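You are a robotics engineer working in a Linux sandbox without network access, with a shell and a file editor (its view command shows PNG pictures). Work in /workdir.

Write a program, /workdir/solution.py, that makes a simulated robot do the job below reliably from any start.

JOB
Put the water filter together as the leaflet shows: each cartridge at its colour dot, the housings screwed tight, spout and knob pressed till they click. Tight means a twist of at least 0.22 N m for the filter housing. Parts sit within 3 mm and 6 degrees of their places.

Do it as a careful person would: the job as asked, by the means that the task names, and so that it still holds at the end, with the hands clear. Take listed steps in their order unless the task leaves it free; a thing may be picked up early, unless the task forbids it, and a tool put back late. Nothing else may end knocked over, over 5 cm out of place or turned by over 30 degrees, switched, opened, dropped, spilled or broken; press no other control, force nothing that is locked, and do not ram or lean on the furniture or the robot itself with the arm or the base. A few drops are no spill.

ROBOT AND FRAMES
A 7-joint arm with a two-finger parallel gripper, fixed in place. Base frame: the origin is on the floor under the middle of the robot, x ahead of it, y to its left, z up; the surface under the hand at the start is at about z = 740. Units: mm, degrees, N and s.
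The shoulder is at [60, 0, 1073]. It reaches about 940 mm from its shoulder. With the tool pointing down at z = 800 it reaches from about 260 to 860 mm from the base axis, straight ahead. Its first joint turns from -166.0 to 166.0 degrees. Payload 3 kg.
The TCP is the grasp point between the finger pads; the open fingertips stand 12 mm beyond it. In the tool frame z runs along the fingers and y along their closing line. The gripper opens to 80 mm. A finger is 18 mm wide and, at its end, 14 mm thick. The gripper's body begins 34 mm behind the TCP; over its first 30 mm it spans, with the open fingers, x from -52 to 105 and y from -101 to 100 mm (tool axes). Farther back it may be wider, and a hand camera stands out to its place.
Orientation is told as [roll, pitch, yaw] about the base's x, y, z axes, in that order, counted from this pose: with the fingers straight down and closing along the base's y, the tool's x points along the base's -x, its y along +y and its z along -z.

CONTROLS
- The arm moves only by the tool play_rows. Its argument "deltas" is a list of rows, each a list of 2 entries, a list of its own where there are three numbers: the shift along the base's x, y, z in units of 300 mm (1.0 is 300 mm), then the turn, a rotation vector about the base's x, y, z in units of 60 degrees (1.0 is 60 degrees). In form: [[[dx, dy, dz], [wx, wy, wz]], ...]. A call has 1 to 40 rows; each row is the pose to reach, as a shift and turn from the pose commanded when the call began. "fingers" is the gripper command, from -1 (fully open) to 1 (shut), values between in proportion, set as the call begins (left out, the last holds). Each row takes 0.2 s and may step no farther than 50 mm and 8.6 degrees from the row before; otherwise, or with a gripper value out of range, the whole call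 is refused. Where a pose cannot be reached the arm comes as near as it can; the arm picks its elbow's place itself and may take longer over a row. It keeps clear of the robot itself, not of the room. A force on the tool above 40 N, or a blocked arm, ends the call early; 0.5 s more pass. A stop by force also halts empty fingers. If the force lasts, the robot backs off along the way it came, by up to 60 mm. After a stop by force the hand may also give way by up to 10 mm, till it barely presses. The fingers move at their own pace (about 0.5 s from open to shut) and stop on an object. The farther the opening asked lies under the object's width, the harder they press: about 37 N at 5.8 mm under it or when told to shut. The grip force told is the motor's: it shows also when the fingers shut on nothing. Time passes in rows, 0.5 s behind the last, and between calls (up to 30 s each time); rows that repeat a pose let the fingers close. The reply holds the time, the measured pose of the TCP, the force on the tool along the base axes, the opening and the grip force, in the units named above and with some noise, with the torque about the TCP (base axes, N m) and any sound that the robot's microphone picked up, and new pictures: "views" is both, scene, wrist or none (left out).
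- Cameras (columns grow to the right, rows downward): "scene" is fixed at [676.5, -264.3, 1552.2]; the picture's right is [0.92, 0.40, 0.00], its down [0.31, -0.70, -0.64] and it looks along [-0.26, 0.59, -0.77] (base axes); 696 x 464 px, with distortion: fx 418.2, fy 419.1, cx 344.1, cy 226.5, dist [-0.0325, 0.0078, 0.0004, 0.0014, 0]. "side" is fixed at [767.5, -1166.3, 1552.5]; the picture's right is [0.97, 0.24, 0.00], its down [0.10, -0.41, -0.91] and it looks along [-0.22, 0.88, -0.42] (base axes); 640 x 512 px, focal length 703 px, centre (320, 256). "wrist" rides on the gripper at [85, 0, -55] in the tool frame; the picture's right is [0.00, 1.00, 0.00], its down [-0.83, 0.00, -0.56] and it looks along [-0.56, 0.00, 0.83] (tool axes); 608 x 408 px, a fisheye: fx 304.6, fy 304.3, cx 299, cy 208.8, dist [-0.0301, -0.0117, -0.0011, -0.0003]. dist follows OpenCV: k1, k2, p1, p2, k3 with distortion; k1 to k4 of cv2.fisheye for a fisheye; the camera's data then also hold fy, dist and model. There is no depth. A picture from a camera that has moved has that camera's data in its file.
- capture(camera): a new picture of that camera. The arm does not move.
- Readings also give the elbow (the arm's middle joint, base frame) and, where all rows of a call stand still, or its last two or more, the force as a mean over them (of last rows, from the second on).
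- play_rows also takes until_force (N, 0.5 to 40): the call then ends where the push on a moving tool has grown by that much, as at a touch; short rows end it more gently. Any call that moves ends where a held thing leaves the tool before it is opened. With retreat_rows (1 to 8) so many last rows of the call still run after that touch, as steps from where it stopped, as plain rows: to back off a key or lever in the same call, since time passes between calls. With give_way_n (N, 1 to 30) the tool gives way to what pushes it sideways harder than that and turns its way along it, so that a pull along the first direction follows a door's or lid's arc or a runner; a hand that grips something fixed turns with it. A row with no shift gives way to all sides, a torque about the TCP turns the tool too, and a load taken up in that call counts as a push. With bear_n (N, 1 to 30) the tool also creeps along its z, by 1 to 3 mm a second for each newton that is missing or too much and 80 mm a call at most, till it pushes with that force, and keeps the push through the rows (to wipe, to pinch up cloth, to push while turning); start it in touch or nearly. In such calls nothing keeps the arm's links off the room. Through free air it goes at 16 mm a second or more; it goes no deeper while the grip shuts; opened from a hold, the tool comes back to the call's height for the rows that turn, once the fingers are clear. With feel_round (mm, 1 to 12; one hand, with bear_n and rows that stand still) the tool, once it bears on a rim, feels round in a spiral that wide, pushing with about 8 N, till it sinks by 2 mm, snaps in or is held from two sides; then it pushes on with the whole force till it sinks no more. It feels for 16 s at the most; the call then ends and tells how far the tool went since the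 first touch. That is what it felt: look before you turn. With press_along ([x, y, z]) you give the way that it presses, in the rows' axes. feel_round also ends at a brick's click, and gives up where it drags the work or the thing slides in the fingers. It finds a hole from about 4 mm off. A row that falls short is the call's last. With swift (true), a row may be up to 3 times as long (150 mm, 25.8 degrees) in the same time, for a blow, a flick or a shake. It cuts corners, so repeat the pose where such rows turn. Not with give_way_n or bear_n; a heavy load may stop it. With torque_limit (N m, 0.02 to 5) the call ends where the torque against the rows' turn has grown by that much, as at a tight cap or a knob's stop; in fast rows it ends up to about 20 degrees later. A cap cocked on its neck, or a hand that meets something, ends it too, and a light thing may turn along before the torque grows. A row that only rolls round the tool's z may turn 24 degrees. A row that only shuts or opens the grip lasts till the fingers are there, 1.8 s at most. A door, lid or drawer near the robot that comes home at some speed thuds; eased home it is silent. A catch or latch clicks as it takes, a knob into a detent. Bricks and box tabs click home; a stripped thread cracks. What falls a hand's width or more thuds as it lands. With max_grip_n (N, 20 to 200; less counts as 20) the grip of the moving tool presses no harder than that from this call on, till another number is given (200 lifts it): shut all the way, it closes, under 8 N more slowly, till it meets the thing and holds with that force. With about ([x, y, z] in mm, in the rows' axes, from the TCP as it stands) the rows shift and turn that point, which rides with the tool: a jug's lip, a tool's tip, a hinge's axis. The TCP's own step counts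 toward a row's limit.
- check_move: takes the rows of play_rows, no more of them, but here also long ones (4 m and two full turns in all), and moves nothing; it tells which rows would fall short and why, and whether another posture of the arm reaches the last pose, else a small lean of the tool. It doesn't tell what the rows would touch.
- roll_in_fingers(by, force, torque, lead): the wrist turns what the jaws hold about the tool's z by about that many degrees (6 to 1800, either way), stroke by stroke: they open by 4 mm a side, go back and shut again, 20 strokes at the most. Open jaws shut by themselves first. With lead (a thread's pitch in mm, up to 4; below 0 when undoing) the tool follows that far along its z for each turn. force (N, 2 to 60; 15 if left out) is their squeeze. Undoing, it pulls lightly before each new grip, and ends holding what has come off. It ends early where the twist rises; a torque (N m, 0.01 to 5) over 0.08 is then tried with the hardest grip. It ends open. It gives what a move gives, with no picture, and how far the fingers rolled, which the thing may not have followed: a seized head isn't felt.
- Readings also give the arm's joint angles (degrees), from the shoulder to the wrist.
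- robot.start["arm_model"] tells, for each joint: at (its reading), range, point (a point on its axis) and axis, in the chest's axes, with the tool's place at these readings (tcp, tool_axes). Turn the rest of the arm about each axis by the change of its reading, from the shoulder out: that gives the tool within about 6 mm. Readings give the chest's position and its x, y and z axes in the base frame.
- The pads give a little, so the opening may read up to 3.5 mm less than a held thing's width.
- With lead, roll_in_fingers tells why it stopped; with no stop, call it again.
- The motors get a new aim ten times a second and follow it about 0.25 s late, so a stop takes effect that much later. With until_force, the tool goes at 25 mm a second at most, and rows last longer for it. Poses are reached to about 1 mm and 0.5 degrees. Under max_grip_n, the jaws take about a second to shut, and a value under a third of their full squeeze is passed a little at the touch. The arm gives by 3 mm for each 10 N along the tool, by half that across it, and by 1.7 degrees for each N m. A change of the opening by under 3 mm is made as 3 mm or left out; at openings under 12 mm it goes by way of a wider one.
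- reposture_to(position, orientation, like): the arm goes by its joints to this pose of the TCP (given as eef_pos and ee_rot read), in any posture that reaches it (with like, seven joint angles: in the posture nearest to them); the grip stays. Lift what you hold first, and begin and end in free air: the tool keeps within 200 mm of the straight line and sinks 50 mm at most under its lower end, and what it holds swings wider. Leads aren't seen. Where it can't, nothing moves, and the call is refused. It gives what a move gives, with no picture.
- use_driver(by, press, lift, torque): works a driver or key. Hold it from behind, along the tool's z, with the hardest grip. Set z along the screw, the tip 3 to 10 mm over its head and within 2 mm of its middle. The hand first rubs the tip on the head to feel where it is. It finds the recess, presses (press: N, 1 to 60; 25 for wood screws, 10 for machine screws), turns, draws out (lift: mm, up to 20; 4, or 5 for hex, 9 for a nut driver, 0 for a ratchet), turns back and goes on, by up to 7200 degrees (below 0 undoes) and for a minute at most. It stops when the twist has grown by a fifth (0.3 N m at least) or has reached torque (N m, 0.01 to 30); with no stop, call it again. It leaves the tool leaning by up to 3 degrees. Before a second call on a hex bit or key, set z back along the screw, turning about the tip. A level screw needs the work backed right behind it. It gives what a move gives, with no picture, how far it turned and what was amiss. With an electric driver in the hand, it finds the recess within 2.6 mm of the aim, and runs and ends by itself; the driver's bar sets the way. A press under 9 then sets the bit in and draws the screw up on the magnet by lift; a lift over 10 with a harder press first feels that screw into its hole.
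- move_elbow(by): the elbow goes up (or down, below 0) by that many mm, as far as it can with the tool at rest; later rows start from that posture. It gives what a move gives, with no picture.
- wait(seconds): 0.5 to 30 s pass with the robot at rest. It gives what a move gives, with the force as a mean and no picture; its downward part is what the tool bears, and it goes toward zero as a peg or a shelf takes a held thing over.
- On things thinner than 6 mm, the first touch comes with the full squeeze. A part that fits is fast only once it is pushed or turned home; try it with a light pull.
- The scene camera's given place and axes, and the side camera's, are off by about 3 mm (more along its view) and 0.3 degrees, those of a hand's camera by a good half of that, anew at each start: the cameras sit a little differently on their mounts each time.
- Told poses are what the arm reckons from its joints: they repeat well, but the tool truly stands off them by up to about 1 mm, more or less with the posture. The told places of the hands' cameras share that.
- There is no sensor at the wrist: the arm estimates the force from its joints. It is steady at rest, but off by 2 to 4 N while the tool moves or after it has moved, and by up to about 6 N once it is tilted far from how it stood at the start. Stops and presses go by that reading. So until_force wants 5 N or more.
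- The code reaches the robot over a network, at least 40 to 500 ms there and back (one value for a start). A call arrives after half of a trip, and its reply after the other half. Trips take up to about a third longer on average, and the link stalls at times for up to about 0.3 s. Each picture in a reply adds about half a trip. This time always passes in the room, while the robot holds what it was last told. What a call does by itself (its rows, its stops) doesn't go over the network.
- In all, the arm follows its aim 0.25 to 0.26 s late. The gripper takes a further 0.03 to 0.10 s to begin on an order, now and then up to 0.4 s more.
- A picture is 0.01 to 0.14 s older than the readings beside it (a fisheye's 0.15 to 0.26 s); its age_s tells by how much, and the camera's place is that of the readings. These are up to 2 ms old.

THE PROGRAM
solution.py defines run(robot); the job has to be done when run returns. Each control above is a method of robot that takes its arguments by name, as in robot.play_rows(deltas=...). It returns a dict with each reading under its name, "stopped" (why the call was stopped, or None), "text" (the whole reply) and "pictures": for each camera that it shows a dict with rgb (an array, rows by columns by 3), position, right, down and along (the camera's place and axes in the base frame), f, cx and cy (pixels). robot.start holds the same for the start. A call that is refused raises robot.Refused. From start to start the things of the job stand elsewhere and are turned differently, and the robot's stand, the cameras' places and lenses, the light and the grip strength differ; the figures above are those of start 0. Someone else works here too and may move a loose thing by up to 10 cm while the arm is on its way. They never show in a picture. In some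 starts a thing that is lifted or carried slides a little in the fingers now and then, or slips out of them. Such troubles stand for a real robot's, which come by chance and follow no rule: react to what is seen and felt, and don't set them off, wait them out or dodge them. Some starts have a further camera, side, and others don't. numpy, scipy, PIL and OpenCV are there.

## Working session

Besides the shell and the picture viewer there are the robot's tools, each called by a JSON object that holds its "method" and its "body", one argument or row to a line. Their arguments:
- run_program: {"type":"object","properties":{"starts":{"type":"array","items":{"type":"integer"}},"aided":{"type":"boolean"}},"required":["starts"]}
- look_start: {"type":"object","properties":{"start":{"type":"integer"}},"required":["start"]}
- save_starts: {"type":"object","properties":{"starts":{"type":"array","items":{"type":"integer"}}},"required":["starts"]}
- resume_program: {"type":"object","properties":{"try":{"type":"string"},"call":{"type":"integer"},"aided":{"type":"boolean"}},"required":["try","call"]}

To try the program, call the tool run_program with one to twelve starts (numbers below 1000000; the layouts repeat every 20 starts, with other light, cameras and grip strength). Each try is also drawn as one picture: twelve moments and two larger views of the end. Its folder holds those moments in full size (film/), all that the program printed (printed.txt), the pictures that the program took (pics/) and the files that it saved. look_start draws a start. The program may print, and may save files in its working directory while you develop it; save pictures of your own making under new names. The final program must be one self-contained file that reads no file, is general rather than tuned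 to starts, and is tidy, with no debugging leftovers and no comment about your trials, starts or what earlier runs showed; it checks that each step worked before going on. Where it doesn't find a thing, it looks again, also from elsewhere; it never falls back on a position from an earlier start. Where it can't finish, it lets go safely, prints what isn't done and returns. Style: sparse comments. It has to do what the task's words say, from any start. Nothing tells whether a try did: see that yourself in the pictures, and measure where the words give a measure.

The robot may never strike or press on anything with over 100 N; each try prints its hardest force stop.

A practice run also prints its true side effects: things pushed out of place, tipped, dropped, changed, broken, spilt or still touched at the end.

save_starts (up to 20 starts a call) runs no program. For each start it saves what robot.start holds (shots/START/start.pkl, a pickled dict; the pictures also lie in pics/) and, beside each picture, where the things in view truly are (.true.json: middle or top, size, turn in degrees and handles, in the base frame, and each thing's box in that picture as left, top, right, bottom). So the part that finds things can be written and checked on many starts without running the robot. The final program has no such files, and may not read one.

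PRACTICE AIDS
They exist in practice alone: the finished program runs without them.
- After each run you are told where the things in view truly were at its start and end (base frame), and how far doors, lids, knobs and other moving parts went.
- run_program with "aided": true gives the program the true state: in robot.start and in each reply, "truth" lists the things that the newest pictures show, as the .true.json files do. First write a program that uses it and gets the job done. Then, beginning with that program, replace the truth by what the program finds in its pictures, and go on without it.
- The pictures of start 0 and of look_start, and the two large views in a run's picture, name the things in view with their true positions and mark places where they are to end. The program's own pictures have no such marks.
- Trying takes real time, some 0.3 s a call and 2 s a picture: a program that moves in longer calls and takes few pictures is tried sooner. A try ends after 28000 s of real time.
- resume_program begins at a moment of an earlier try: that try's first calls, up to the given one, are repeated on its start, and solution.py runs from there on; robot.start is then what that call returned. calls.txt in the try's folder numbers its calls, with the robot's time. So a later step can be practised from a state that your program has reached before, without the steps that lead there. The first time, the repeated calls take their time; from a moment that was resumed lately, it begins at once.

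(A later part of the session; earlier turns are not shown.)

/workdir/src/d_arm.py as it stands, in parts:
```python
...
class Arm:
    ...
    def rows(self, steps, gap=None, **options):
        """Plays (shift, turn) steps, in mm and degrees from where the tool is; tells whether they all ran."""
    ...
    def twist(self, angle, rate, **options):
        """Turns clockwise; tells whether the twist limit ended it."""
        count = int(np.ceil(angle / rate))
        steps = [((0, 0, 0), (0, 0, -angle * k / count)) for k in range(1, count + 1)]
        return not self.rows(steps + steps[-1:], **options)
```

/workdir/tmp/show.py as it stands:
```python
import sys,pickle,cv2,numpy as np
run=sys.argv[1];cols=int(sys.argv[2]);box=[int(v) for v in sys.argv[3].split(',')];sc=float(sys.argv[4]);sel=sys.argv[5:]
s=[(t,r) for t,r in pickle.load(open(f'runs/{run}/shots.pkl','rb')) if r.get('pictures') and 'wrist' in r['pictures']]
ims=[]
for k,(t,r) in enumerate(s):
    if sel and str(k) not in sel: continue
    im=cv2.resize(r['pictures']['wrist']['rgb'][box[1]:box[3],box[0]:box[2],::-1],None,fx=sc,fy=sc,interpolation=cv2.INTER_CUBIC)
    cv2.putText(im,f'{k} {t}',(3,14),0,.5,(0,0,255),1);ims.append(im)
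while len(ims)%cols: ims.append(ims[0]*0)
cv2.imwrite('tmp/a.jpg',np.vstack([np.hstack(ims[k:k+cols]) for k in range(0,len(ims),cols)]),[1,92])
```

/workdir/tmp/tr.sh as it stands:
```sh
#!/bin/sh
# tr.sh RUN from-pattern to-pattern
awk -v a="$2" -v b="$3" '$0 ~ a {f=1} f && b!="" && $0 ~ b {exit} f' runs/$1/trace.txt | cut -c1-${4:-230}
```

View /workdir/runs/022_start17/film.png

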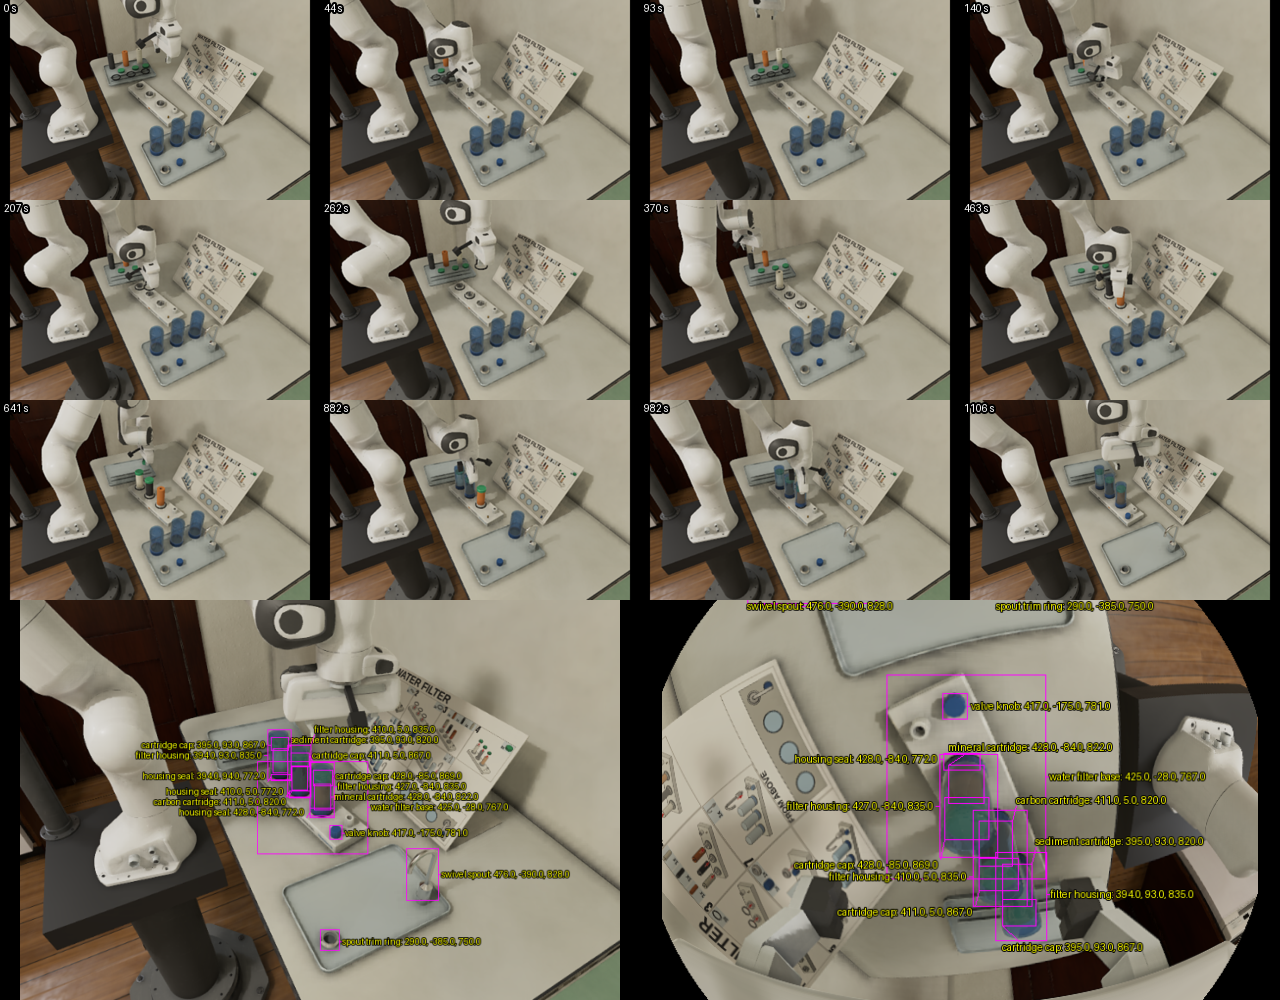

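```bash
cd /workdir; tmp/tr.sh 022_start17 '>> install knob' '' | sed 's/stops so far.*//' | grep -v 'search'; tmp/tr.sh 022_start17 '>> bring mineral' '>> install cap' 200 | sed 's/stops so far.*//' | grep -v 'search'
```

```text
>> install knob (143.1, -26.65) cpu 50
>> pick knob cpu 50
468 1046.8 3   [427.7, -83.3, 1000.0] [-0.5, -0.1, 33.6] F [-0.5, 1.2, -0.2] M -0.03 gap 63.4 0.0 j7 -42.0 
469 1049.7 12  g80 [354.5, -386.7, 999.3] [0.2, 0.3, -35.3] F [-0.9, 1.4, -0.4] M 0.08 gap 80.0 0.0 j7 -15.2 
470 LOOK 84 [354.7, -386.5, 999.4] [0.1, 0.2, -35.2]
   fit knob [355.2 -385.9 744.0|0.0 0.0 0] moved [0.7 -0.0 -0.0|0.0 0.0 0] sup 0.75 err [0.2, -0.9, 0.5] tilt 0
   fit trim ring [289.9 -385.2 744.0|0.0 0.0 0] moved [1.0 -0.3 -0.0|0.0 0.0 0] sup 0.78 err [-0.1, -0.2, -0.0] tilt 0
   fit spout [500.9 -390.1 746.0|0.0 0.0 -180] moved [1.6 -1.3 0.0|0.0 0.0 0] sup 0.55 err [1.4, -0.1, 0.0] tilt 0
471 1059.4 14 {'until': 8} g35 [354.0, -386.3, 798.9] [0.2, 0.2, -35.2] F [-1.9, -0.1, -0.2] M 0.07 gap 34.9 0.1 j7 -30.9 
472 LOOK 85 [354.0, -386.2, 799.0] [0.2, 0.2, -35.2]
   fit knob [355.2 -385.0 743.9|0.0 0.0 0] moved [-0.1 0.0 -0.1|0.0 0.0 0] sup 0.72 err [0.2, -0.0, 0.4] tilt 0
473 1061.8 3 {'until': 8}  [354.5, -384.6, 778.5] [-0.2, -0.3, -34.8] F [-2.5, -0.2, 1.0] M 0.13 gap 34.9 0.1 j7 -32.8 
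474 1063.9 8 {'until': 8}  [355.5, -385.4, 760.0] [-0.3, 0.2, -35.3] F [0.0, 0.0, -0.8] M 0.15 gap 34.9 0.1 j7 -33.1 
475 1064.9 2   [355.5, -385.4, 760.1] [0.3, -0.2, -34.8] F [0.9, 0.1, -0.5] M 0.07 gap 34.9 0.0 j7 -34.6 
476 1065.8 2   [354.6, -385.0, 758.8] [0.3, -0.2, -34.8] F [0.6, 0.4, -0.1] M 0.07 gap 34.9 0.0 j7 -34.7 
477 1066.8 2   [355.7, -384.5, 760.8] [-0.3, 0.2, -35.3] F [-0.9, 0.1, 0.5] M 0.05 gap 34.9 0.0 j7 -33.0 
478 1068.7 6  g0 [355.7, -384.5, 760.8] [-0.3, 0.2, -35.3] F [-1.1, 0.2, 0.4] M 0.06 gap 25.2 33.1 j7 -33.0 
479 1070.9 8   [355.7, -384.2, 785.9] [-0.3, 0.2, -35.3] F [0.2, 0.5, -0.9] M 0.03 gap 25.2 32.8 j7 -31.1 
>> bring knob (143.1, -26.65) cpu 50
480 1073.6 10   [355.5, -384.5, 1000.3] [-0.3, 0.2, -35.3] F [-0.2, 0.5, -0.3] M 0.03 gap 25.2 32.9 j7 -14.0 
481 1077.6 17   [418.5, -175.4, 999.0] [-0.4, 0.3, 76.3] F [0.0, 0.0, -0.4] M 0.07 gap 25.2 32.6 j7 -93.5 
482 LOOK 86 [418.4, -175.5, 999.0] [-0.4, 0.3, 76.4]
   fit knob [418.0 -175.0 981.8|-0.1 -0.0 77] moved [0.6 1.3 -0.2|-0.2 -0.0 -0] sup 0.65 err [-0.0, 0.0, -0.7] tilt 0
   fit base [417.0 -28.7 740.0|0.0 0.0 -79] moved [-1.2 0.3 0.0|0.0 0.0 0] sup 0.74 err [-0.1, 0.8, 0.0] tilt 0
483 1085.7 11 {'until': 8}  [417.9, -174.7, 840.1] [-0.4, 0.3, 75.4] F [-1.9, 0.7, 0.8] M 0.12 gap 25.2 32.9 j7 -105.2 
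484 LOOK 87 [417.9, -174.7, 840.2] [-0.4, 0.3, 75.4]
   fit knob [417.7 -174.1 823.1|-0.1 -0.3 76] moved [0.1 -0.2 0.1|-0.3 -0.0 -0] sup 0.89 err [-0.3, 0.9, -0.4] tilt 0
   fit base [415.1 -29.4 740.0|0.0 0.0 -79] moved [-1.0 1.3 0.0|0.0 0.0 -0] sup 0.88 err [-2.0, 0.1, 0.0] tilt 0
>> find_base cpu 51
485 1089.1 10   [418.2, -174.2, 1069.5] [-0.4, 0.3, 75.4] F [-0.3, -0.7, -1.8] M 0.04 gap 25.2 33.2 j7 -91.7 
486 1092.8 16  g80 [441.9, -30.8, 1075.0] [0.1, 19.8, -4.5] F [-1.4, -1.0, 0.0] M 0.13 gap 79.8 0.0 j7 -1.0 HEARD thud 
487 LOOK 88 [441.9, -30.9, 1075.1] [0.1, 19.8, -4.4]
   fit base [417.0 -29.0 740.0|0.0 0.0 -79] moved [0.3 -0.1 0.0|0.0 0.0 -0] sup 0.62 err [-0.1, 0.5, 0.0] tilt 0
488 1098.0 12  g80 [427.5, -6.1, 1074.6] [0.0, 20.3, 65.2] F [-0.2, -0.1, -0.1] M 0.04 gap 79.8 0.0 j7 -52.5 
489 LOOK 89 [427.5, -6.1, 1074.5] [0.0, 20.3, 65.1]
   fit base [416.8 -29.2 740.0|0.0 0.0 -79] moved [0.4 -0.3 0.0|0.0 0.0 -0] sup 0.60 err [-0.4, 0.4, 0.0] tilt 0
490 1103.7 8   [417.3, -175.7, 1000.2] [-0.4, 0.6, 75.4] F [-0.8, 2.0, 0.3] M 0.08 gap 79.8 0.1 j7 -91.8 
491 LOOK 90 [417.2, -175.8, 1000.4] [-0.4, 0.6, 75.4]
   fit knob [417.6 -175.7 982.8|-0.1 0.0 76] moved [-0.2 -0.7 -0.5|0.0 0.0 -0] sup 0.08 err [0.6, -0.7, 211.3] tilt 0
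!! trouble in bring the knob does not sit well in the fingers
!! trouble in install the knob does not sit well in the fingers
492 1105.6 3   [417.0, -175.4, 1049.5] [-0.4, 0.6, 75.3] F [-0.6, 1.0, -1.5] M 0.0 gap 79.8 0.1 j7 -91.3 
>> bring mineral cartridge (55.0, 0.0) cpu 43
201 443.1 8   [410.3, 380.2, 1010.4] [-0.1, 0.0, 45.0] F [-1.1, -0.2, -2.3] M 0.01 gap 36.5 32.9 j7 0.9 
202 446.4 14   [426.9, -86.0, 1010.1] [-0.1, 0.2, -33.1] F [-0.8, -0.1, -1.9] M -0.02 gap 36.5 32.9 j7 8.9 
203 LOOK 41 [426.9, -85.9, 1010.2] [-0.1, 0.2, -33.0]
   fit mineral cartridge [426.2 -85.5 924.9|0.5 -0.3 -33] moved [-0.7 0.2 -0.2|0.3 0.0 -0] sup 0.88 err [0.2, -0.5, -0.1] tilt 0
   fit base [414.9 -32.3 740.0|0.0 0.0 -78] moved [0.8 1.9 0.0|0.0 0.0 0] sup 0.99 err [0.7, 0.3, 0.0] tilt 0
204 451.7 8 {'until': 8}  [425.4, -86.0, 919.4] [0.0, -0.7, -33.1] F [0.0, -1.8, -0.1] M 0.02 gap 36.5 32.7 j7 11.1 
205 LOOK 42 [425.4, -86.0, 919.5] [0.0, -0.7, -33.1]
   fit mineral cartridge [425.9 -86.2 834.0|-0.0 -0.1 -33] moved [0.0 0.1 -0.2|0.4 -0.0 0] sup 0.88 err [0.9, -0.2, -0.0] tilt 1
   fit base [415.0 -32.3 740.0|0.0 0.0 -78] moved [0.2 1.1 0.0|0.0 0.0 -0] sup 0.99 err [0.8, 0.4, 0.0] tilt 0
>> insert mineral cartridge cpu 43
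206 454.8 3 {'until': 8}  [426.5, -84.9, 883.1] [0.0, -0.7, -33.1] F [-0.4, 1.0, -1.4] M -0.01 gap 36.5 32.6 j7 14.2 
207 455.8 2   [425.8, -86.3, 883.5] [-0.3, -0.7, -32.8] F [0.5, 2.2, -2.6] M 0.02 gap 36.5 32.9 j7 14.2 
208 456.7 2   [425.8, -86.3, 883.5] [-0.4, -0.7, -32.8] F [0.5, 2.1, -2.5] M 0.02 gap 36.5 32.5 j7 14.2 
209 457.6 2   [426.2, -85.6, 883.3] [0.1, -0.6, -33.3] F [-0.9, 1.0, -2.1] M 0.03 gap 36.5 33.0 j7 13.9 
210 461.4 21 {'until': 7}  [425.7, -85.3, 864.4] [0.1, -0.6, -32.8] F [0.0, 0.2, -0.1] M 0.09 gap 36.5 32.7 j7 16.0 STOP stopped in row 16: the force on the tool changed by as much as was asked; the c
211 462.8 9 {'until': 7}  [425.7, -85.3, 864.3] [0.1, -0.6, -32.8] F [0.0, 0.0, 0.2] M 0.12 gap 36.5 33.1 j7 16.1 STOP stopped in row 4: the force on the tool changed by as much as was asked; the comm
212 464.3 5 {'bear_': 6}  [425.8, -85.3, 864.3] [0.1, -0.6, -32.8] F [-2.0, 0.8, 7.2] M 0.09 gap 36.5 32.6 j7 16.2 
213 475.2 7 {'bear_': 10, 'feel_': 3}  [423.8, -87.8, 857.4] [1.8, -3.6, -36.4] F [-0.2, -0.3, 0.4] M 0.14 gap 35.7 30.9 j7 18.4 STOP stopped in row 7: it sank and bears again, or is held from two sid
214 477.0 6 {'until': 7}  [426.8, -86.5, 857.6] [-0.1, -1.3, -33.4] F [0.1, -3.3, 1.0] M -0.29 gap 35.7 30.4 j7 19.2 
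215 478.5 5 {'bear_': 6}  [427.0, -86.7, 857.5] [0.0, -1.0, -33.2] F [-0.8, -1.1, 5.6] M -0.21 gap 35.7 31.0 j7 18.7 
216 480.4 7 {'bear_': 14}  [427.0, -86.7, 857.3] [0.0, -1.0, -33.1] F [-1.7, -1.6, 13.8] M -0.11 gap 35.7 30.0 j7 18.6 
217 481.8 4 {'bear_': 1}  [426.9, -86.7, 857.3] [0.0, -1.1, -33.1] F [0.5, -1.7, -0.1] M -0.11 gap 35.7 30.4 j7 18.4 
>> let_go mineral cartridge cpu 43
218 483.1 3  g45 [425.6, -86.2, 856.8] [0.0, -0.6, -33.1] F [-1.5, -1.1, 0.5] M 0.02 gap 44.7 0.1 j7 18.1 
>> inspect mineral cartridge (55.0, 0.0) cpu 43
219 484.3 3   [425.5, -85.5, 925.4] [0.0, -0.6, -33.1] F [-1.0, -0.2, -0.3] M 0.02 gap 44.7 0.1 j7 11.5 
220 LOOK 43 [425.6, -85.6, 925.3] [0.0, -0.6, -33.1]
   fit mineral cartridge [427.5 -86.8 772.3|-0.7 0.2 -168] moved [0.2 -0.8 3.3|0.6 -0.4 0] sup 0.84 err [1.5, -0.8, -0.7] tilt 1
   SEAT mineral cartridge [-0.9 0.9 2.3|0.6 -0.4 0]
```

```bash
cd /workdir; python tmp/show.py 022_start17 2 150,60,450,330 2.4 7 8 18 42
```

```text
(no output)
```

View /workdir/tmp/a.jpg

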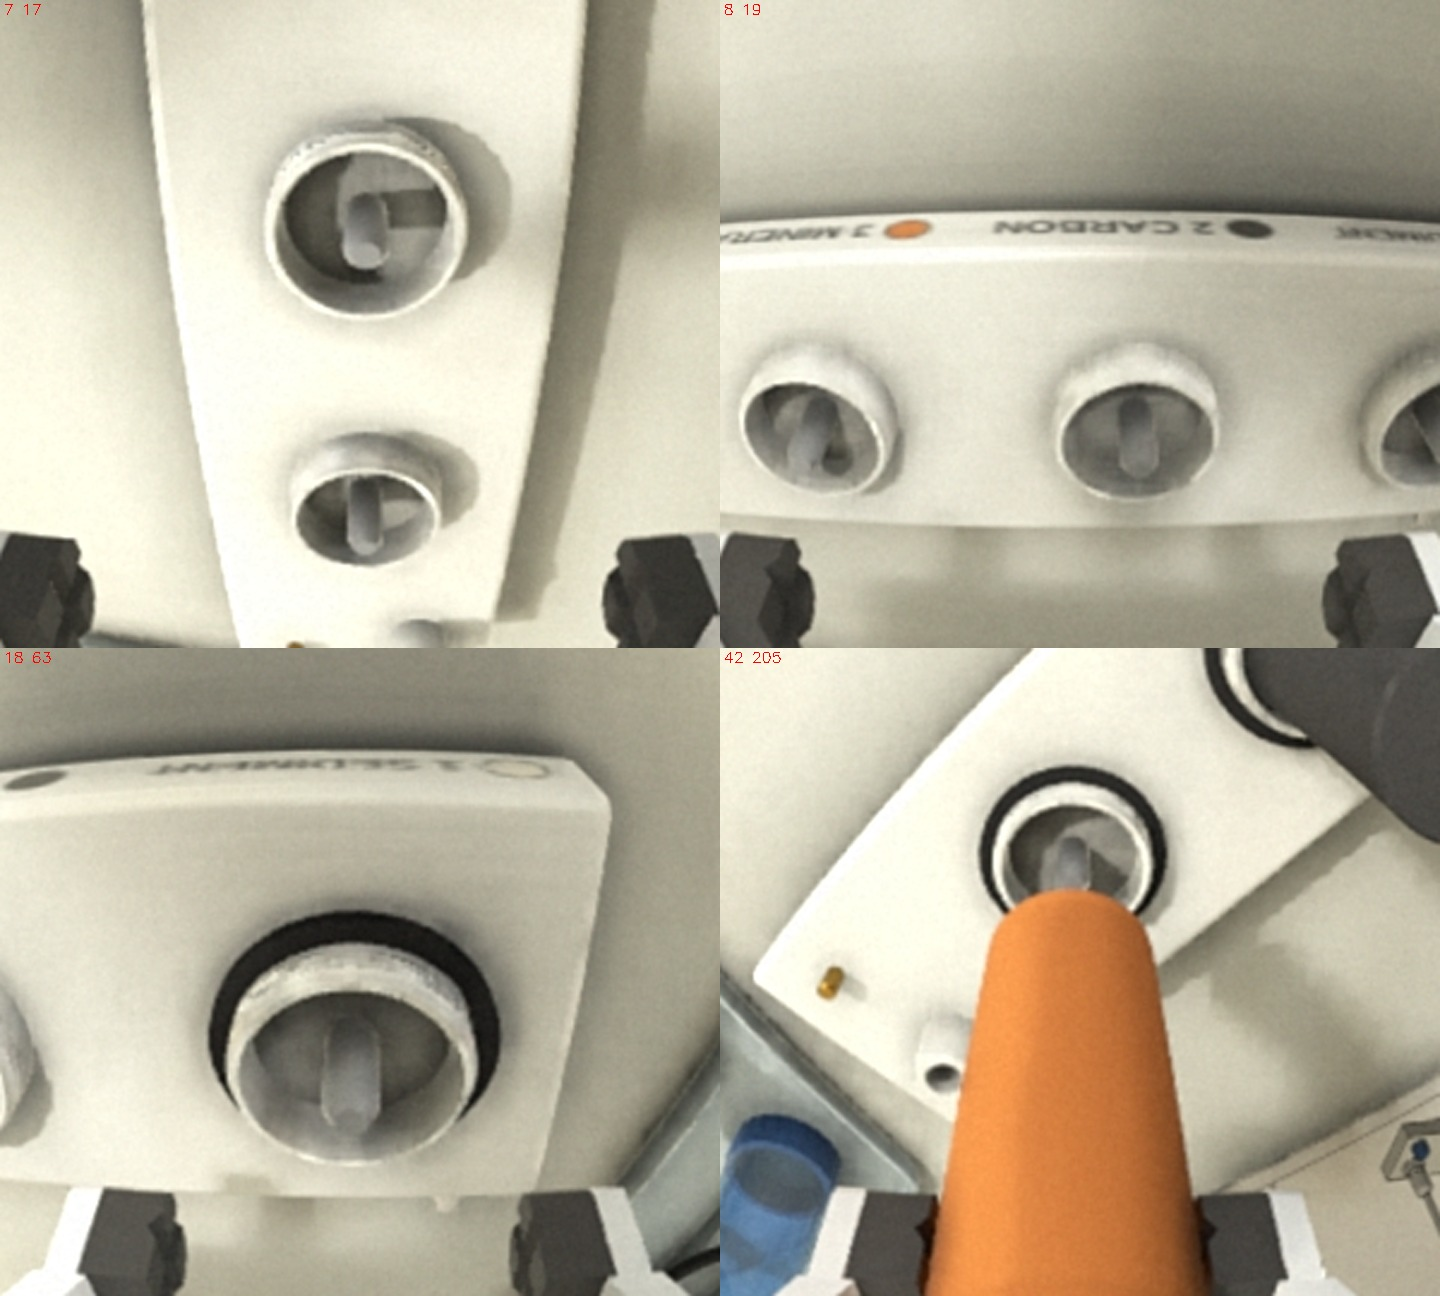

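```bash
cd /workdir; tmp/tr.sh 022_start17 '>> bring housing .-125' '>> install housing' 200 | sed 's/stops so far.*//' | grep -v 'search';  tmp/tr.sh 022_start17 '>> screw .-35' '>> install housing' 200 | sed 's/stops so far.*//' | grep  'torq\|fit'; tmp/tr.sh 022_start17 '>> bring cap .55' '>> install housing' 200 | sed 's/stops so far.*//' | grep -v 'search'
```

```text
>> bring housing (-125.0, 0.0) cpu 47
323 692.1 8   [302.5, -292.2, 1032.6] [0.1, 0.3, -35.0] F [-1.6, 0.4, -2.3] M 0.0 gap 54.2 33.0 j7 -16.8 
324 695.1 12   [389.1, 88.4, 1032.7] [0.0, -0.3, 26.9] F [-1.9, -0.1, -1.2] M 0.06 gap 54.2 32.7 j7 -27.2 
325 LOOK 65 [389.1, 88.2, 1032.8] [0.0, -0.3, 26.8]
   fit housing [390.0 88.4 925.3|-0.7 0.1 27] moved [-0.1 -1.0 -0.1|-0.2 0.3 0] sup 0.78 err [1.0, 0.4, 0.5] tilt 0
   fit base [415.8 -31.9 740.0|0.0 0.0 -78] moved [-0.3 0.3 0.0|0.0 0.0 0] sup 0.98 err [1.6, 0.8, 0.0] tilt 0
>> insert housing cpu 47
326 698.6 6 {'until': 8}  [389.9, 89.7, 984.8] [0.5, 0.1, 26.8] F [-1.2, -0.8, 1.1] M 0.09 gap 54.2 32.7 j7 -27.5 
327 706.1 35 {'until': 7}  [390.7, 90.0, 936.0] [0.5, 0.5, 27.2] F [-0.2, 0.1, 1.6] M 0.08 gap 54.2 32.5 j7 -27.0 
328 713.5 34 {'until': 7}  [390.1, 90.1, 889.1] [0.1, 0.2, 26.7] F [-0.1, 0.8, 0.5] M 0.18 gap 54.2 33.4 j7 -24.6 
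329 715.0 5 {'bear_': 6}  [389.8, 90.5, 887.8] [0.0, 0.2, 26.7] F [-1.1, 0.2, 3.8] M 0.03 gap 54.0 32.9 j7 -24.3 
>> screw (-125.0, 0.0) cpu 47
330 719.2 16 {'bear_': 6, 'torqu': 0.32}  [389.9, 90.2, 886.6] [0.1, 0.2, -92.4] F [-0.7, 1.1, 6.0] M 0.0 gap 54.0 32.4 j7 84.7 
331 720.3 3 {'bear_': 1}  [389.8, 90.2, 886.6] [0.1, 0.2, -92.5] F [1.5, 0.5, -0.9] M -0.04 gap 54.0 32.8 j7 84.7 
332 721.7 3  g64 [389.8, 90.2, 886.7] [0.1, 0.2, -92.5] F [0.4, 0.0, 0.7] M -0.02 gap 64.0 0.1 j7 84.7 
333 LOOK 66 [389.8, 90.2, 886.6] [0.1, 0.2, -92.5]
   fit base [412.4 -28.1 740.0|0.0 0.0 -79] moved [0.1 -0.4 0.0|0.0 0.0 0] sup 0.51 err [-2.8, 3.6, 0.0] tilt 0
334 726.9 19   [388.7, 92.4, 886.3] [0.2, 0.4, 41.5] F [-0.8, -0.4, -1.0] M 0.23 gap 64.0 0.2 j7 -35.5 
335 731.0 18   [387.7, 94.6, 887.4] [0.1, -0.2, 167.1] F [-0.5, 0.5, 0.3] M 0.11 gap 64.0 0.0 j7 -153.0 
336 733.0 6  g0 [387.3, 93.2, 887.1] [0.2, -0.3, 166.9] F [-1.0, -3.6, 1.8] M 0.09 gap 55.0 33.4 j7 -152.9 
337 739.9 32 {'bear_': 6, 'torqu': 0.32}  [389.4, 90.5, 885.2] [0.1, -0.2, -81.2] F [-0.4, -15.2, 8.5] M 0.07 gap 55.0 33.4 j7 79.7 
338 741.1 3 {'bear_': 1}  [389.3, 90.5, 885.2] [0.2, -0.1, -81.2] F [2.1, -14.3, 0.6] M 0.0 gap 55.0 32.3 j7 79.6 
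339 743.3 3  g64 [389.4, 90.4, 885.2] [0.2, -0.1, -81.2] F [-0.4, -0.4, -0.5] M 0.02 gap 64.0 0.1 j7 79.5 
340 LOOK 67 [389.4, 90.4, 885.2] [0.2, -0.1, -81.2]
   fit base [416.3 -29.3 740.0|0.0 0.0 -80] moved [0.2 -0.1 0.0|0.0 0.0 0] sup 0.46 err [2.1, -0.6, 0.0] tilt 0
341 748.2 18   [389.4, 96.1, 885.1] [0.0, 0.0, 46.4] F [-0.5, -0.3, 0.2] M 0.09 gap 64.0 0.1 j7 -37.2 
342 752.4 18   [394.2, 93.7, 885.1] [0.1, 0.0, 173.4] F [-1.3, -0.1, 1.0] M -0.05 gap 64.0 0.0 j7 -157.9 
343 753.3 2   [394.2, 93.6, 885.1] [0.1, 0.0, 173.4] F [-1.2, -0.4, 0.9] M -0.04 gap 64.0 0.1 j7 -157.8 
344 754.3 2   [393.0, 94.1, 885.1] [0.1, 0.0, 173.4] F [-1.0, -0.3, 1.0] M 0.02 gap 64.0 0.0 j7 -157.7 
345 755.2 2   [394.5, 93.1, 885.0] [-0.4, -0.2, 173.0] F [-1.1, 0.0, 0.3] M 0.12 gap 64.0 0.0 j7 -158.4 
346 757.2 6  g0 [394.5, 93.0, 885.0] [-0.4, -0.2, 172.9] F [-1.2, 0.0, 0.3] M 0.12 gap 54.4 33.0 j7 -158.5 
347 764.3 33 {'bear_': 6, 'torqu': 0.32}  [395.2, 98.5, 882.8] [-0.3, -0.5, -80.1] F [1.2, 17.2, 4.5] M 0.21 gap 54.2 32.5 j7 84.0 
348 765.5 3 {'bear_': 1}  [394.7, 98.1, 882.8] [-0.3, -0.6, -80.1] F [1.6, 16.5, 1.1] M 0.3 gap 54.2 32.4 j7 84.0 
349 767.7 3  g64 [394.7, 98.1, 882.8] [-0.3, -0.6, -80.1] F [-0.5, 0.2, -0.3] M 0.24 gap 64.3 0.0 j7 84.2 
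350 LOOK 68 [394.7, 98.1, 882.8] [-0.3, -0.6, -80.1]
   fit base [419.3 -29.7 740.0|0.0 0.0 -80] moved [0.2 -1.0 0.0|0.0 0.0 0] sup 0.38 err [1.2, 0.7, 0.0] tilt 0
351 772.8 19   [393.7, 91.1, 882.2] [-0.1, 0.1, 53.0] F [0.0, -0.5, 0.3] M 0.05 gap 64.3 0.0 j7 -42.3 
352 777.0 18   [393.9, 94.1, 883.2] [0.0, -0.1, 179.2] F [-1.9, 0.1, 0.9] M 0.01 gap 64.3 0.0 j7 -161.7 
353 777.9 2   [393.4, 93.1, 882.1] [0.0, -0.1, 179.2] F [-1.8, 0.2, 1.7] M 0.07 gap 64.3 0.0 j7 -161.8 
354 778.9 2   [393.9, 94.1, 883.2] [0.0, -0.1, 179.2] F [-1.6, -0.9, 1.0] M 0.1 gap 64.3 0.0 j7 -161.7 
355 779.8 2   [394.4, 93.8, 883.0] [0.2, 0.4, 178.7] F [-2.2, -0.9, 0.9] M 0.07 gap 64.3 0.0 j7 -160.7 
356 781.8 6  g0 [394.1, 93.1, 883.2] [0.3, 0.4, 178.7] F [-1.7, -0.4, 1.2] M -0.01 gap 55.0 33.2 j7 -160.6 
357 785.2 33 {'bear_': 6, 'torqu': 0.32}  [395.5, 93.7, 882.2] [0.0, 0.3, 74.4] F [-1.2, 1.2, 0.0] M 0.16 gap 54.4 30.7 j7 -61.1 STOP stopped in row 15: the torque grew by the amount asked; the comman
358 785.9 4 {'bear_': 1}  [395.0, 93.7, 882.2] [0.1, 0.4, 74.3] F [-2.9, 0.3, 0.6] M -0.06 gap 54.6 32.0 j7 -61.0 STOP stopped in row 1: the force on the tool passed its limit at 40 N (the readings ar
>> let_go housing cpu 48
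359 787.1 3  g63 [395.0, 93.7, 882.2] [0.1, 0.4, 74.3] F [-1.0, 1.0, -0.5] M -0.02 gap 62.8 0.1 j7 -61.0 
>> inspect housing (-125.0, 0.0) cpu 48
360 788.2 3   [394.6, 93.6, 951.2] [0.1, 0.4, 74.3] F [-0.9, -0.1, -0.3] M -0.1 gap 62.8 0.2 j7 -61.9 
361 LOOK 69 [394.7, 93.6, 951.1] [0.1, 0.4, 74.3]
   fit housing [394.8 93.2 775.9|-0.6 -0.1 -170] moved [-1.2 -0.8 0.9|0.6 -0.0 0] sup 0.77 err [0.8, 0.2, 2.2] tilt 0
   SEAT housing [-0.9 0.6 1.9|0.6 -0.0 0]
381 839.4 10 {'bear_': 6, 'torqu': 0.32}  [411.0, 3.9, 887.7] [-0.1, 0.1, -101.0] F [-6.5, -0.9, 4.3] M 0.17 gap 54.6 32.9 j7 91.0 
   fit base [417.3 -29.9 740.0|0.0 0.0 -79] moved [0.0 0.2 0.0|0.0 0.0 0] sup 0.82 err [0.1, -0.4, 0.0] tilt 0
391 865.1 33 {'bear_': 6, 'torqu': 0.32}  [411.0, 4.1, 886.2] [-0.2, 0.0, -90.7] F [-0.7, -0.6, 8.4] M 0.1 gap 54.0 33.0 j7 83.6 
   fit base [418.1 -29.5 740.0|0.0 0.0 -78] moved [0.3 -1.2 0.0|0.0 0.0 -0] sup 0.93 err [1.0, 0.0, 0.0] tilt 0
401 893.2 34 {'bear_': 6, 'torqu': 0.32}  [411.1, 4.1, 884.3] [0.1, -0.1, -88.8] F [-1.7, -3.7, 5.2] M 0.04 gap 55.0 33.5 j7 83.5 
   fit base [418.4 -29.8 740.0|0.0 0.0 -78] moved [0.3 0.2 0.0|0.0 0.0 -0] sup 0.87 err [1.2, -0.2, 0.0] tilt 0
411 914.8 34 {'bear_': 6, 'torqu': 0.32}  [411.2, 4.9, 882.5] [-0.1, 0.0, 26.5] F [-0.1, 1.7, 3.6] M -0.07 gap 54.0 32.9 j7 -25.7 STOP stopped in row 20: the torque grew by the amount asked; the comma
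   fit housing [410.7 5.2 775.3|-0.3 -0.0 -168] moved [0.7 0.7 2.3|0.3 -0.0 0] sup 0.78 err [0.7, 0.2, 1.5] tilt 0
>> bring cap (55.0, 0.0) cpu 46
295 643.4 10   [518.2, 309.5, 1000.5] [0.1, 0.0, -5.0] F [-1.2, 0.5, -0.9] M -0.09 gap 42.8 32.9 j7 45.7 
296 646.5 13   [426.9, -86.4, 1000.1] [-0.1, 0.0, -23.1] F [-1.0, 0.4, -0.3] M 0.08 gap 42.8 33.0 j7 -0.5 
297 LOOK 60 [426.9, -86.1, 1000.0] [-0.1, 0.0, -23.1]
   fit cap [426.2 -85.9 985.2|-0.4 0.1 -23] moved [-0.5 0.2 0.5|-0.4 -0.3 -0] sup 0.99 err [-0.8, 0.1, 0.3] tilt 0
   fit base [414.9 -32.2 740.0|0.0 0.0 -78] moved [0.5 0.7 0.0|0.0 0.0 0] sup 0.97 err [0.8, 0.4, 0.0] tilt 0
298 651.2 7 {'until': 8}  [427.5, -86.0, 924.5] [-0.1, 0.5, -23.1] F [-1.2, -0.3, 1.4] M 0.11 gap 42.8 33.1 j7 1.5 
299 LOOK 61 [427.5, -86.0, 924.6] [-0.1, 0.5, -23.1]
   fit cap [426.4 -85.9 909.8|-0.2 -0.1 -23] moved [-0.2 -0.3 -0.0|-0.2 -0.1 -0] sup 0.92 err [-0.6, 0.1, 0.9] tilt 0
   fit base [414.6 -32.3 740.0|0.0 0.0 -78] moved [0.2 0.6 0.0|0.0 0.0 -0] sup 0.96 err [0.4, 0.4, 0.0] tilt 0
   fit mineral cartridge [426.0 -85.8 770.1|0.5 -0.6 -168] moved [-0.1 -0.3 0.1|-0.3 0.7 0] sup 0.74 err [-0.0, 0.2, -2.9] tilt 1
>> insert cap cpu 47
300 654.2 3 {'until': 8}  [427.6, -87.5, 888.9] [-0.1, 0.6, -22.6] F [-0.1, 0.4, 0.7] M 0.06 gap 42.8 32.7 j7 3.3 
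301 655.2 2   [427.6, -86.8, 888.6] [-0.6, 0.6, -23.1] F [-1.8, 1.0, -0.5] M 0.01 gap 42.8 32.5 j7 4.9 
302 656.1 2   [428.8, -87.2, 888.5] [0.0, 1.1, -23.1] F [-1.7, 0.2, -0.4] M -0.01 gap 42.8 32.8 j7 4.0 
303 657.1 2   [427.6, -86.9, 888.5] [-0.6, 0.6, -23.1] F [-1.1, -0.3, -0.1] M 0.0 gap 42.8 32.7 j7 4.8 
304 659.8 11 {'until': 7}  [428.9, -87.4, 879.9] [0.0, 0.3, -23.1] F [0.9, -1.0, 5.1] M 0.07 gap 42.8 32.2 j7 4.9 
305 661.4 5 {'bear_': 6}  [429.0, -87.4, 879.4] [0.0, 0.4, -23.1] F [0.6, -0.7, 5.7] M 0.12 gap 42.8 32.7 j7 5.0 
306 663.3 7 {'bear_': 14}  [429.6, -87.4, 878.9] [-0.1, 0.3, -23.2] F [0.1, -2.1, 13.2] M 0.05 gap 42.8 33.1 j7 5.4 
307 664.7 4 {'bear_': 1}  [428.4, -86.6, 879.0] [-0.1, 0.6, -23.1] F [0.3, -1.3, 0.8] M 0.12 gap 42.8 33.4 j7 5.1 
>> let_go cap cpu 47
308 666.0 3  g51.2 [428.4, -86.7, 879.0] [-0.1, 0.6, -23.1] F [0.3, -1.2, 0.5] M 0.11 gap 50.8 0.0 j7 5.1 
>> inspect cap (55.0, 0.0) cpu 47
309 667.2 3   [427.8, -86.6, 927.7] [0.0, 0.6, -23.1] F [-1.4, -0.2, 0.0] M 0.08 gap 50.8 0.0 j7 1.7 
310 LOOK 62 [427.8, -86.6, 927.9] [-0.1, 0.6, -23.1]
   fit cap [427.2 -88.6 863.7|0.5 -0.8 -168] moved [-1.0 1.3 -2.3|-0.3 0.9 0] sup 0.98 err [-0.8, 0.4, 0.8] tilt 3
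   SEAT cap [-0.7 2.7 2.7|-0.3 0.9 0]
```

```bash
cd /workdir; cat > tmp/exp_tail.py <<'E'

def run(robot):
    arm = Arm(robot)
    def show(tag):
        r = arm.reply
        print(tag, r['eef_pos'], r['ee_rot'][2], 'F', r['ft_force'], 'M', r['moment'][2], r['finger_gap'], r.get('heard') or '', (r['stopped'] or '')[:40])
    arm.twist(60, 8); show('60')
    for k in range(30):
        arm.rows([((0, 0, 0), (0, 0, -3))] * 4); show(k)
        if arm.reply.get('heard'): break
E
cat src/a_geom.py src/b_vision.py src/c_parts.py src/d_arm.py tmp/exp_tail.py > solution.py
```

```text
(no output)
```

{"method": "resume_program", "body": {
  "try": "022_start17",
  "call": 356
}}

```text
start 17: the program ran to its end; ended at 825 s after 31 calls; force stops 3, the hardest at 49 N; side effects: wf housing0 is still touched; picture: runs/023_start17/film.png
truly, at the start (base frame, mm): water filter base middle [423.0, -31.0, 767.0], turned -78.0 degrees; housing seal middle [306.0, 264.0, 754.0], turned -6.0 degrees; sediment cartridge middle [501.0, 370.0, 794.0], turned -6.0 degrees; cartridge cap middle [358.0, 325.0, 750.0], turned -6.0 degrees; housing seal middle [397.0, 255.0, 754.0], turned -6.0 degrees; carbon cartridge middle [318.0, 388.0, 794.0], turned -6.0 degrees; cartridge cap middle [450.0, 316.0, 750.0], turned -6.0 degrees; housing seal middle [489.0, 245.0, 754.0], turned -6.0 degrees; mineral cartridge middle [410.0, 379.0, 794.0], turned -6.0 degrees; cartridge cap middle [518.0, 309.0, 750.0], turned -6.0 degrees; spout trim ring middle [290.0, -385.0, 750.0], turned 0.0 degrees; filter housing middle [303.0, -292.0, 805.0], turned 0.0 degrees; filter housing middle [395.0, -292.0, 805.0], turned 0.0 degrees; filter housing middle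 [487.0, -292.0, 805.0], turned 0.0 degrees; swivel spout middle [476.0, -390.0, 828.0], turned -90.0 degrees; valve knob middle [355.0, -385.0, 753.0], turned 0.0 degrees
truly, at the end (base frame, mm): water filter base middle [424.0, -29.0, 767.0], turned -79.0 degrees; housing seal middle [393.0, 93.0, 772.0], turned -55.0 degrees; sediment cartridge middle [393.0, 92.0, 821.0], turned -28.0 degrees; cartridge cap middle [410.0, 6.0, 868.0], turned -82.0 degrees; housing seal middle [409.0, 4.0, 772.0], turned -95.0 degrees; carbon cartridge middle [410.0, 5.0, 820.0], turned -76.0 degrees; cartridge cap middle [393.0, 93.0, 868.0], turned -46.0 degrees; housing seal middle [427.0, -84.0, 772.0], turned -93.0 degrees; mineral cartridge middle [427.0, -85.0, 822.0], turned -79.0 degrees; cartridge cap middle [428.0, -86.0, 870.0], turned -26.0 degrees; spout trim ring middle [290.0, -385.0, 750.0], turned 0.0 degrees; filter housing middle [392.0, 93.0, 836.0], turned 50.0 degrees; filter housing middle [395.0, -292.0, 805.0], turned 0.0 degrees; filter housing middle [487.0, -292.0, 805.0], turned 0.0 degrees; swivel spout middle [476.0, -390.0, 828.0], turned -90.0 degrees; valve knob middle [355.0, -385.0, 753.0], turned 0.0 degrees
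60 [394.7, 94.0, 882.8] 118.6 F [1.4, 3.6, -0.7] M 0.03 55.0  
0 [394.8, 94.1, 882.8] 115.7 F [0.5, 5.2, -0.7] M 0.12 55.0  
1 [394.8, 94.1, 882.7] 112.6 F [-0.3, 5.9, -1.0] M 0.08 55.0  
2 [394.9, 94.1, 882.7] 109.7 F [0.5, 4.7, -1.0] M 0.08 55.0  
3 [394.9, 94.1, 882.7] 106.7 F [1.2, 3.5, -0.5] M 0.06 55.0  
4 [395.0, 94.1, 882.7] 103.9 F [0.7, 5.0, 0.7] M 0.07 54.8  
5 [395.0, 94.2, 882.6] 100.5 F [4.3, 2.4, 0.2] M 0.04 54.8  
6 [395.1, 94.2, 882.6] 97.7 F [4.6, 2.9, 0.2] M 0.14 54.8  
7 [395.1, 94.2, 882.6] 94.5 F [4.4, 1.6, -0.1] M 0.18 54.8  
8 [395.2, 94.2, 882.6] 91.6 F [3.8, 2.9, 0.5] M 0.15 54.8  
9 [395.2, 94.2, 882.5] 88.6 F [4.3, 2.6, 1.0] M 0.14 54.8  
10 [395.5, 94.1, 882.4] 85.7 F [5.1, 1.1, 1.1] M 0.03 54.8  
11 [395.6, 94.1, 882.4] 82.7 F [4.1, 1.9, 0.3] M 0.09 54.8  
12 [395.6, 94.1, 882.4] 79.7 F [4.2, 1.0, -0.2] M 0.01 55.0  
13 [395.7, 94.0, 882.4] 77.0 F [4.4, 2.3, -0.1] M 0.3 55.0  
14 [395.7, 94.0, 882.3] 74.7 F [5.2, 2.4, 0.2] M 0.55 55.0  
15 [395.7, 94.1, 882.3] 72.5 F [4.2, 1.2, 1.4] M 1.05 55.0  
16 [395.7, 94.0, 882.5] 69.0 F [3.9, 1.0, 1.3] M 0.88 54.8  
17 [396.1, 95.5, 882.7] 65.6 F [4.7, 6.0, 0.7] M 0.56 54.2  
18 [395.7, 94.2, 882.4] 62.9 F [4.1, 1.5, 0.1] M 0.87 54.0  
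19 [395.5, 93.8, 882.5] 60.4 F [3.7, 0.6, 0.4] M 1.25 54.4  
20 [395.5, 93.9, 882.6] 57.3 F [3.5, 1.1, -0.7] M 0.84 54.6  
21 [395.4, 93.9, 882.7] 54.4 F [3.5, -0.1, 0.1] M 1.14 54.8  
22 [395.2, 94.2, 883.3] 50.9 F [5.0, 0.8, -0.5] M 0.84 55.0  
23 [394.7, 94.1, 883.4] 47.8 F [2.2, 1.0, 0.7] M 1.0 54.8  
24 [395.1, 94.3, 883.3] 44.6 F [0.9, 3.6, -0.1] M 0.25 54.6  
25 [396.0, 95.0, 883.2] 41.5 F [3.5, 2.7, 1.7] M 0.53 54.2  
26 [395.3, 94.3, 883.3] 39.2 F [2.7, 1.5, 2.6] M 0.97 54.0  
27 [395.3, 94.1, 883.3] 36.2 F [2.9, 0.8, 2.6] M 0.99 54.6  
28 [396.1, 94.8, 883.3] 33.7 F [4.7, 2.8, 1.6] M 1.18 54.6  
29 [396.1, 95.1, 883.6] 30.6 F [7.3, 4.7, 0.2] M 1.13 54.8
```

```bash
cd /workdir; grep -A1 'search base' runs/022_start17/trace.txt | grep -v '^--' | paste - - | awk '{printf "%s/%s%s%s ", $3, $(NF-6), $(NF-4), $(NF-3)}'; echo; python tmp/show.py 022_start17 3 0,0,608,408 0.8 66 67 68 86 87 65
```

```text
0.93/0.90[-2.4,-2.5, 0.98/0.94[-0.1,0.8, 0.91/0.86[-0.2,0.4, 0.83/0.92[0.7,0.2, 0.77/0.90[0.4,-0.0, 0.84/0.99[0.5,-0.2, 0.90/0.94[0.1,-0.9, 0.77/0.96[1.1,1.1, 0.81/1.00[0.9,0.8, 0.81/0.98[0.7,0.8, 0.93/1.00[0.7,0.7, 0.78/0.99[0.7,0.3, 0.96/0.99[0.8,0.4, 0.99/1.00[1.3,0.9, 0.99/1.00[1.0,1.1, 0.97/0.99[0.8,0.7, 0.94/0.99[1.0,0.7, 0.99/0.97[0.8,0.4, 0.99/0.96[0.4,0.4, 0.98/0.98[1.6,0.8, 0.76/0.51[-2.8,3.6, 0.98/0.46[2.1,-0.6, 0.98/0.38[1.2,0.7, 0.88/0.84[1.0,-0.4, 0.68/0.82[0.1,-0.4, 0.56/0.93[1.0,0.0, 0.60/0.87[1.2,-0.2, 0.83/0.72[-0.1,0.1, 0.91/0.79[-0.6,-0.4, 0.63/0.77[-0.4,-0.6, 0.61/0.78[-0.2,-0.4, 0.92/0.74[-0.1,0.8, 0.42/0.88[-2.0,0.1, 0.62/0.62[-0.1,0.5, 0.63/0.60[-0.4,0.4, 
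```

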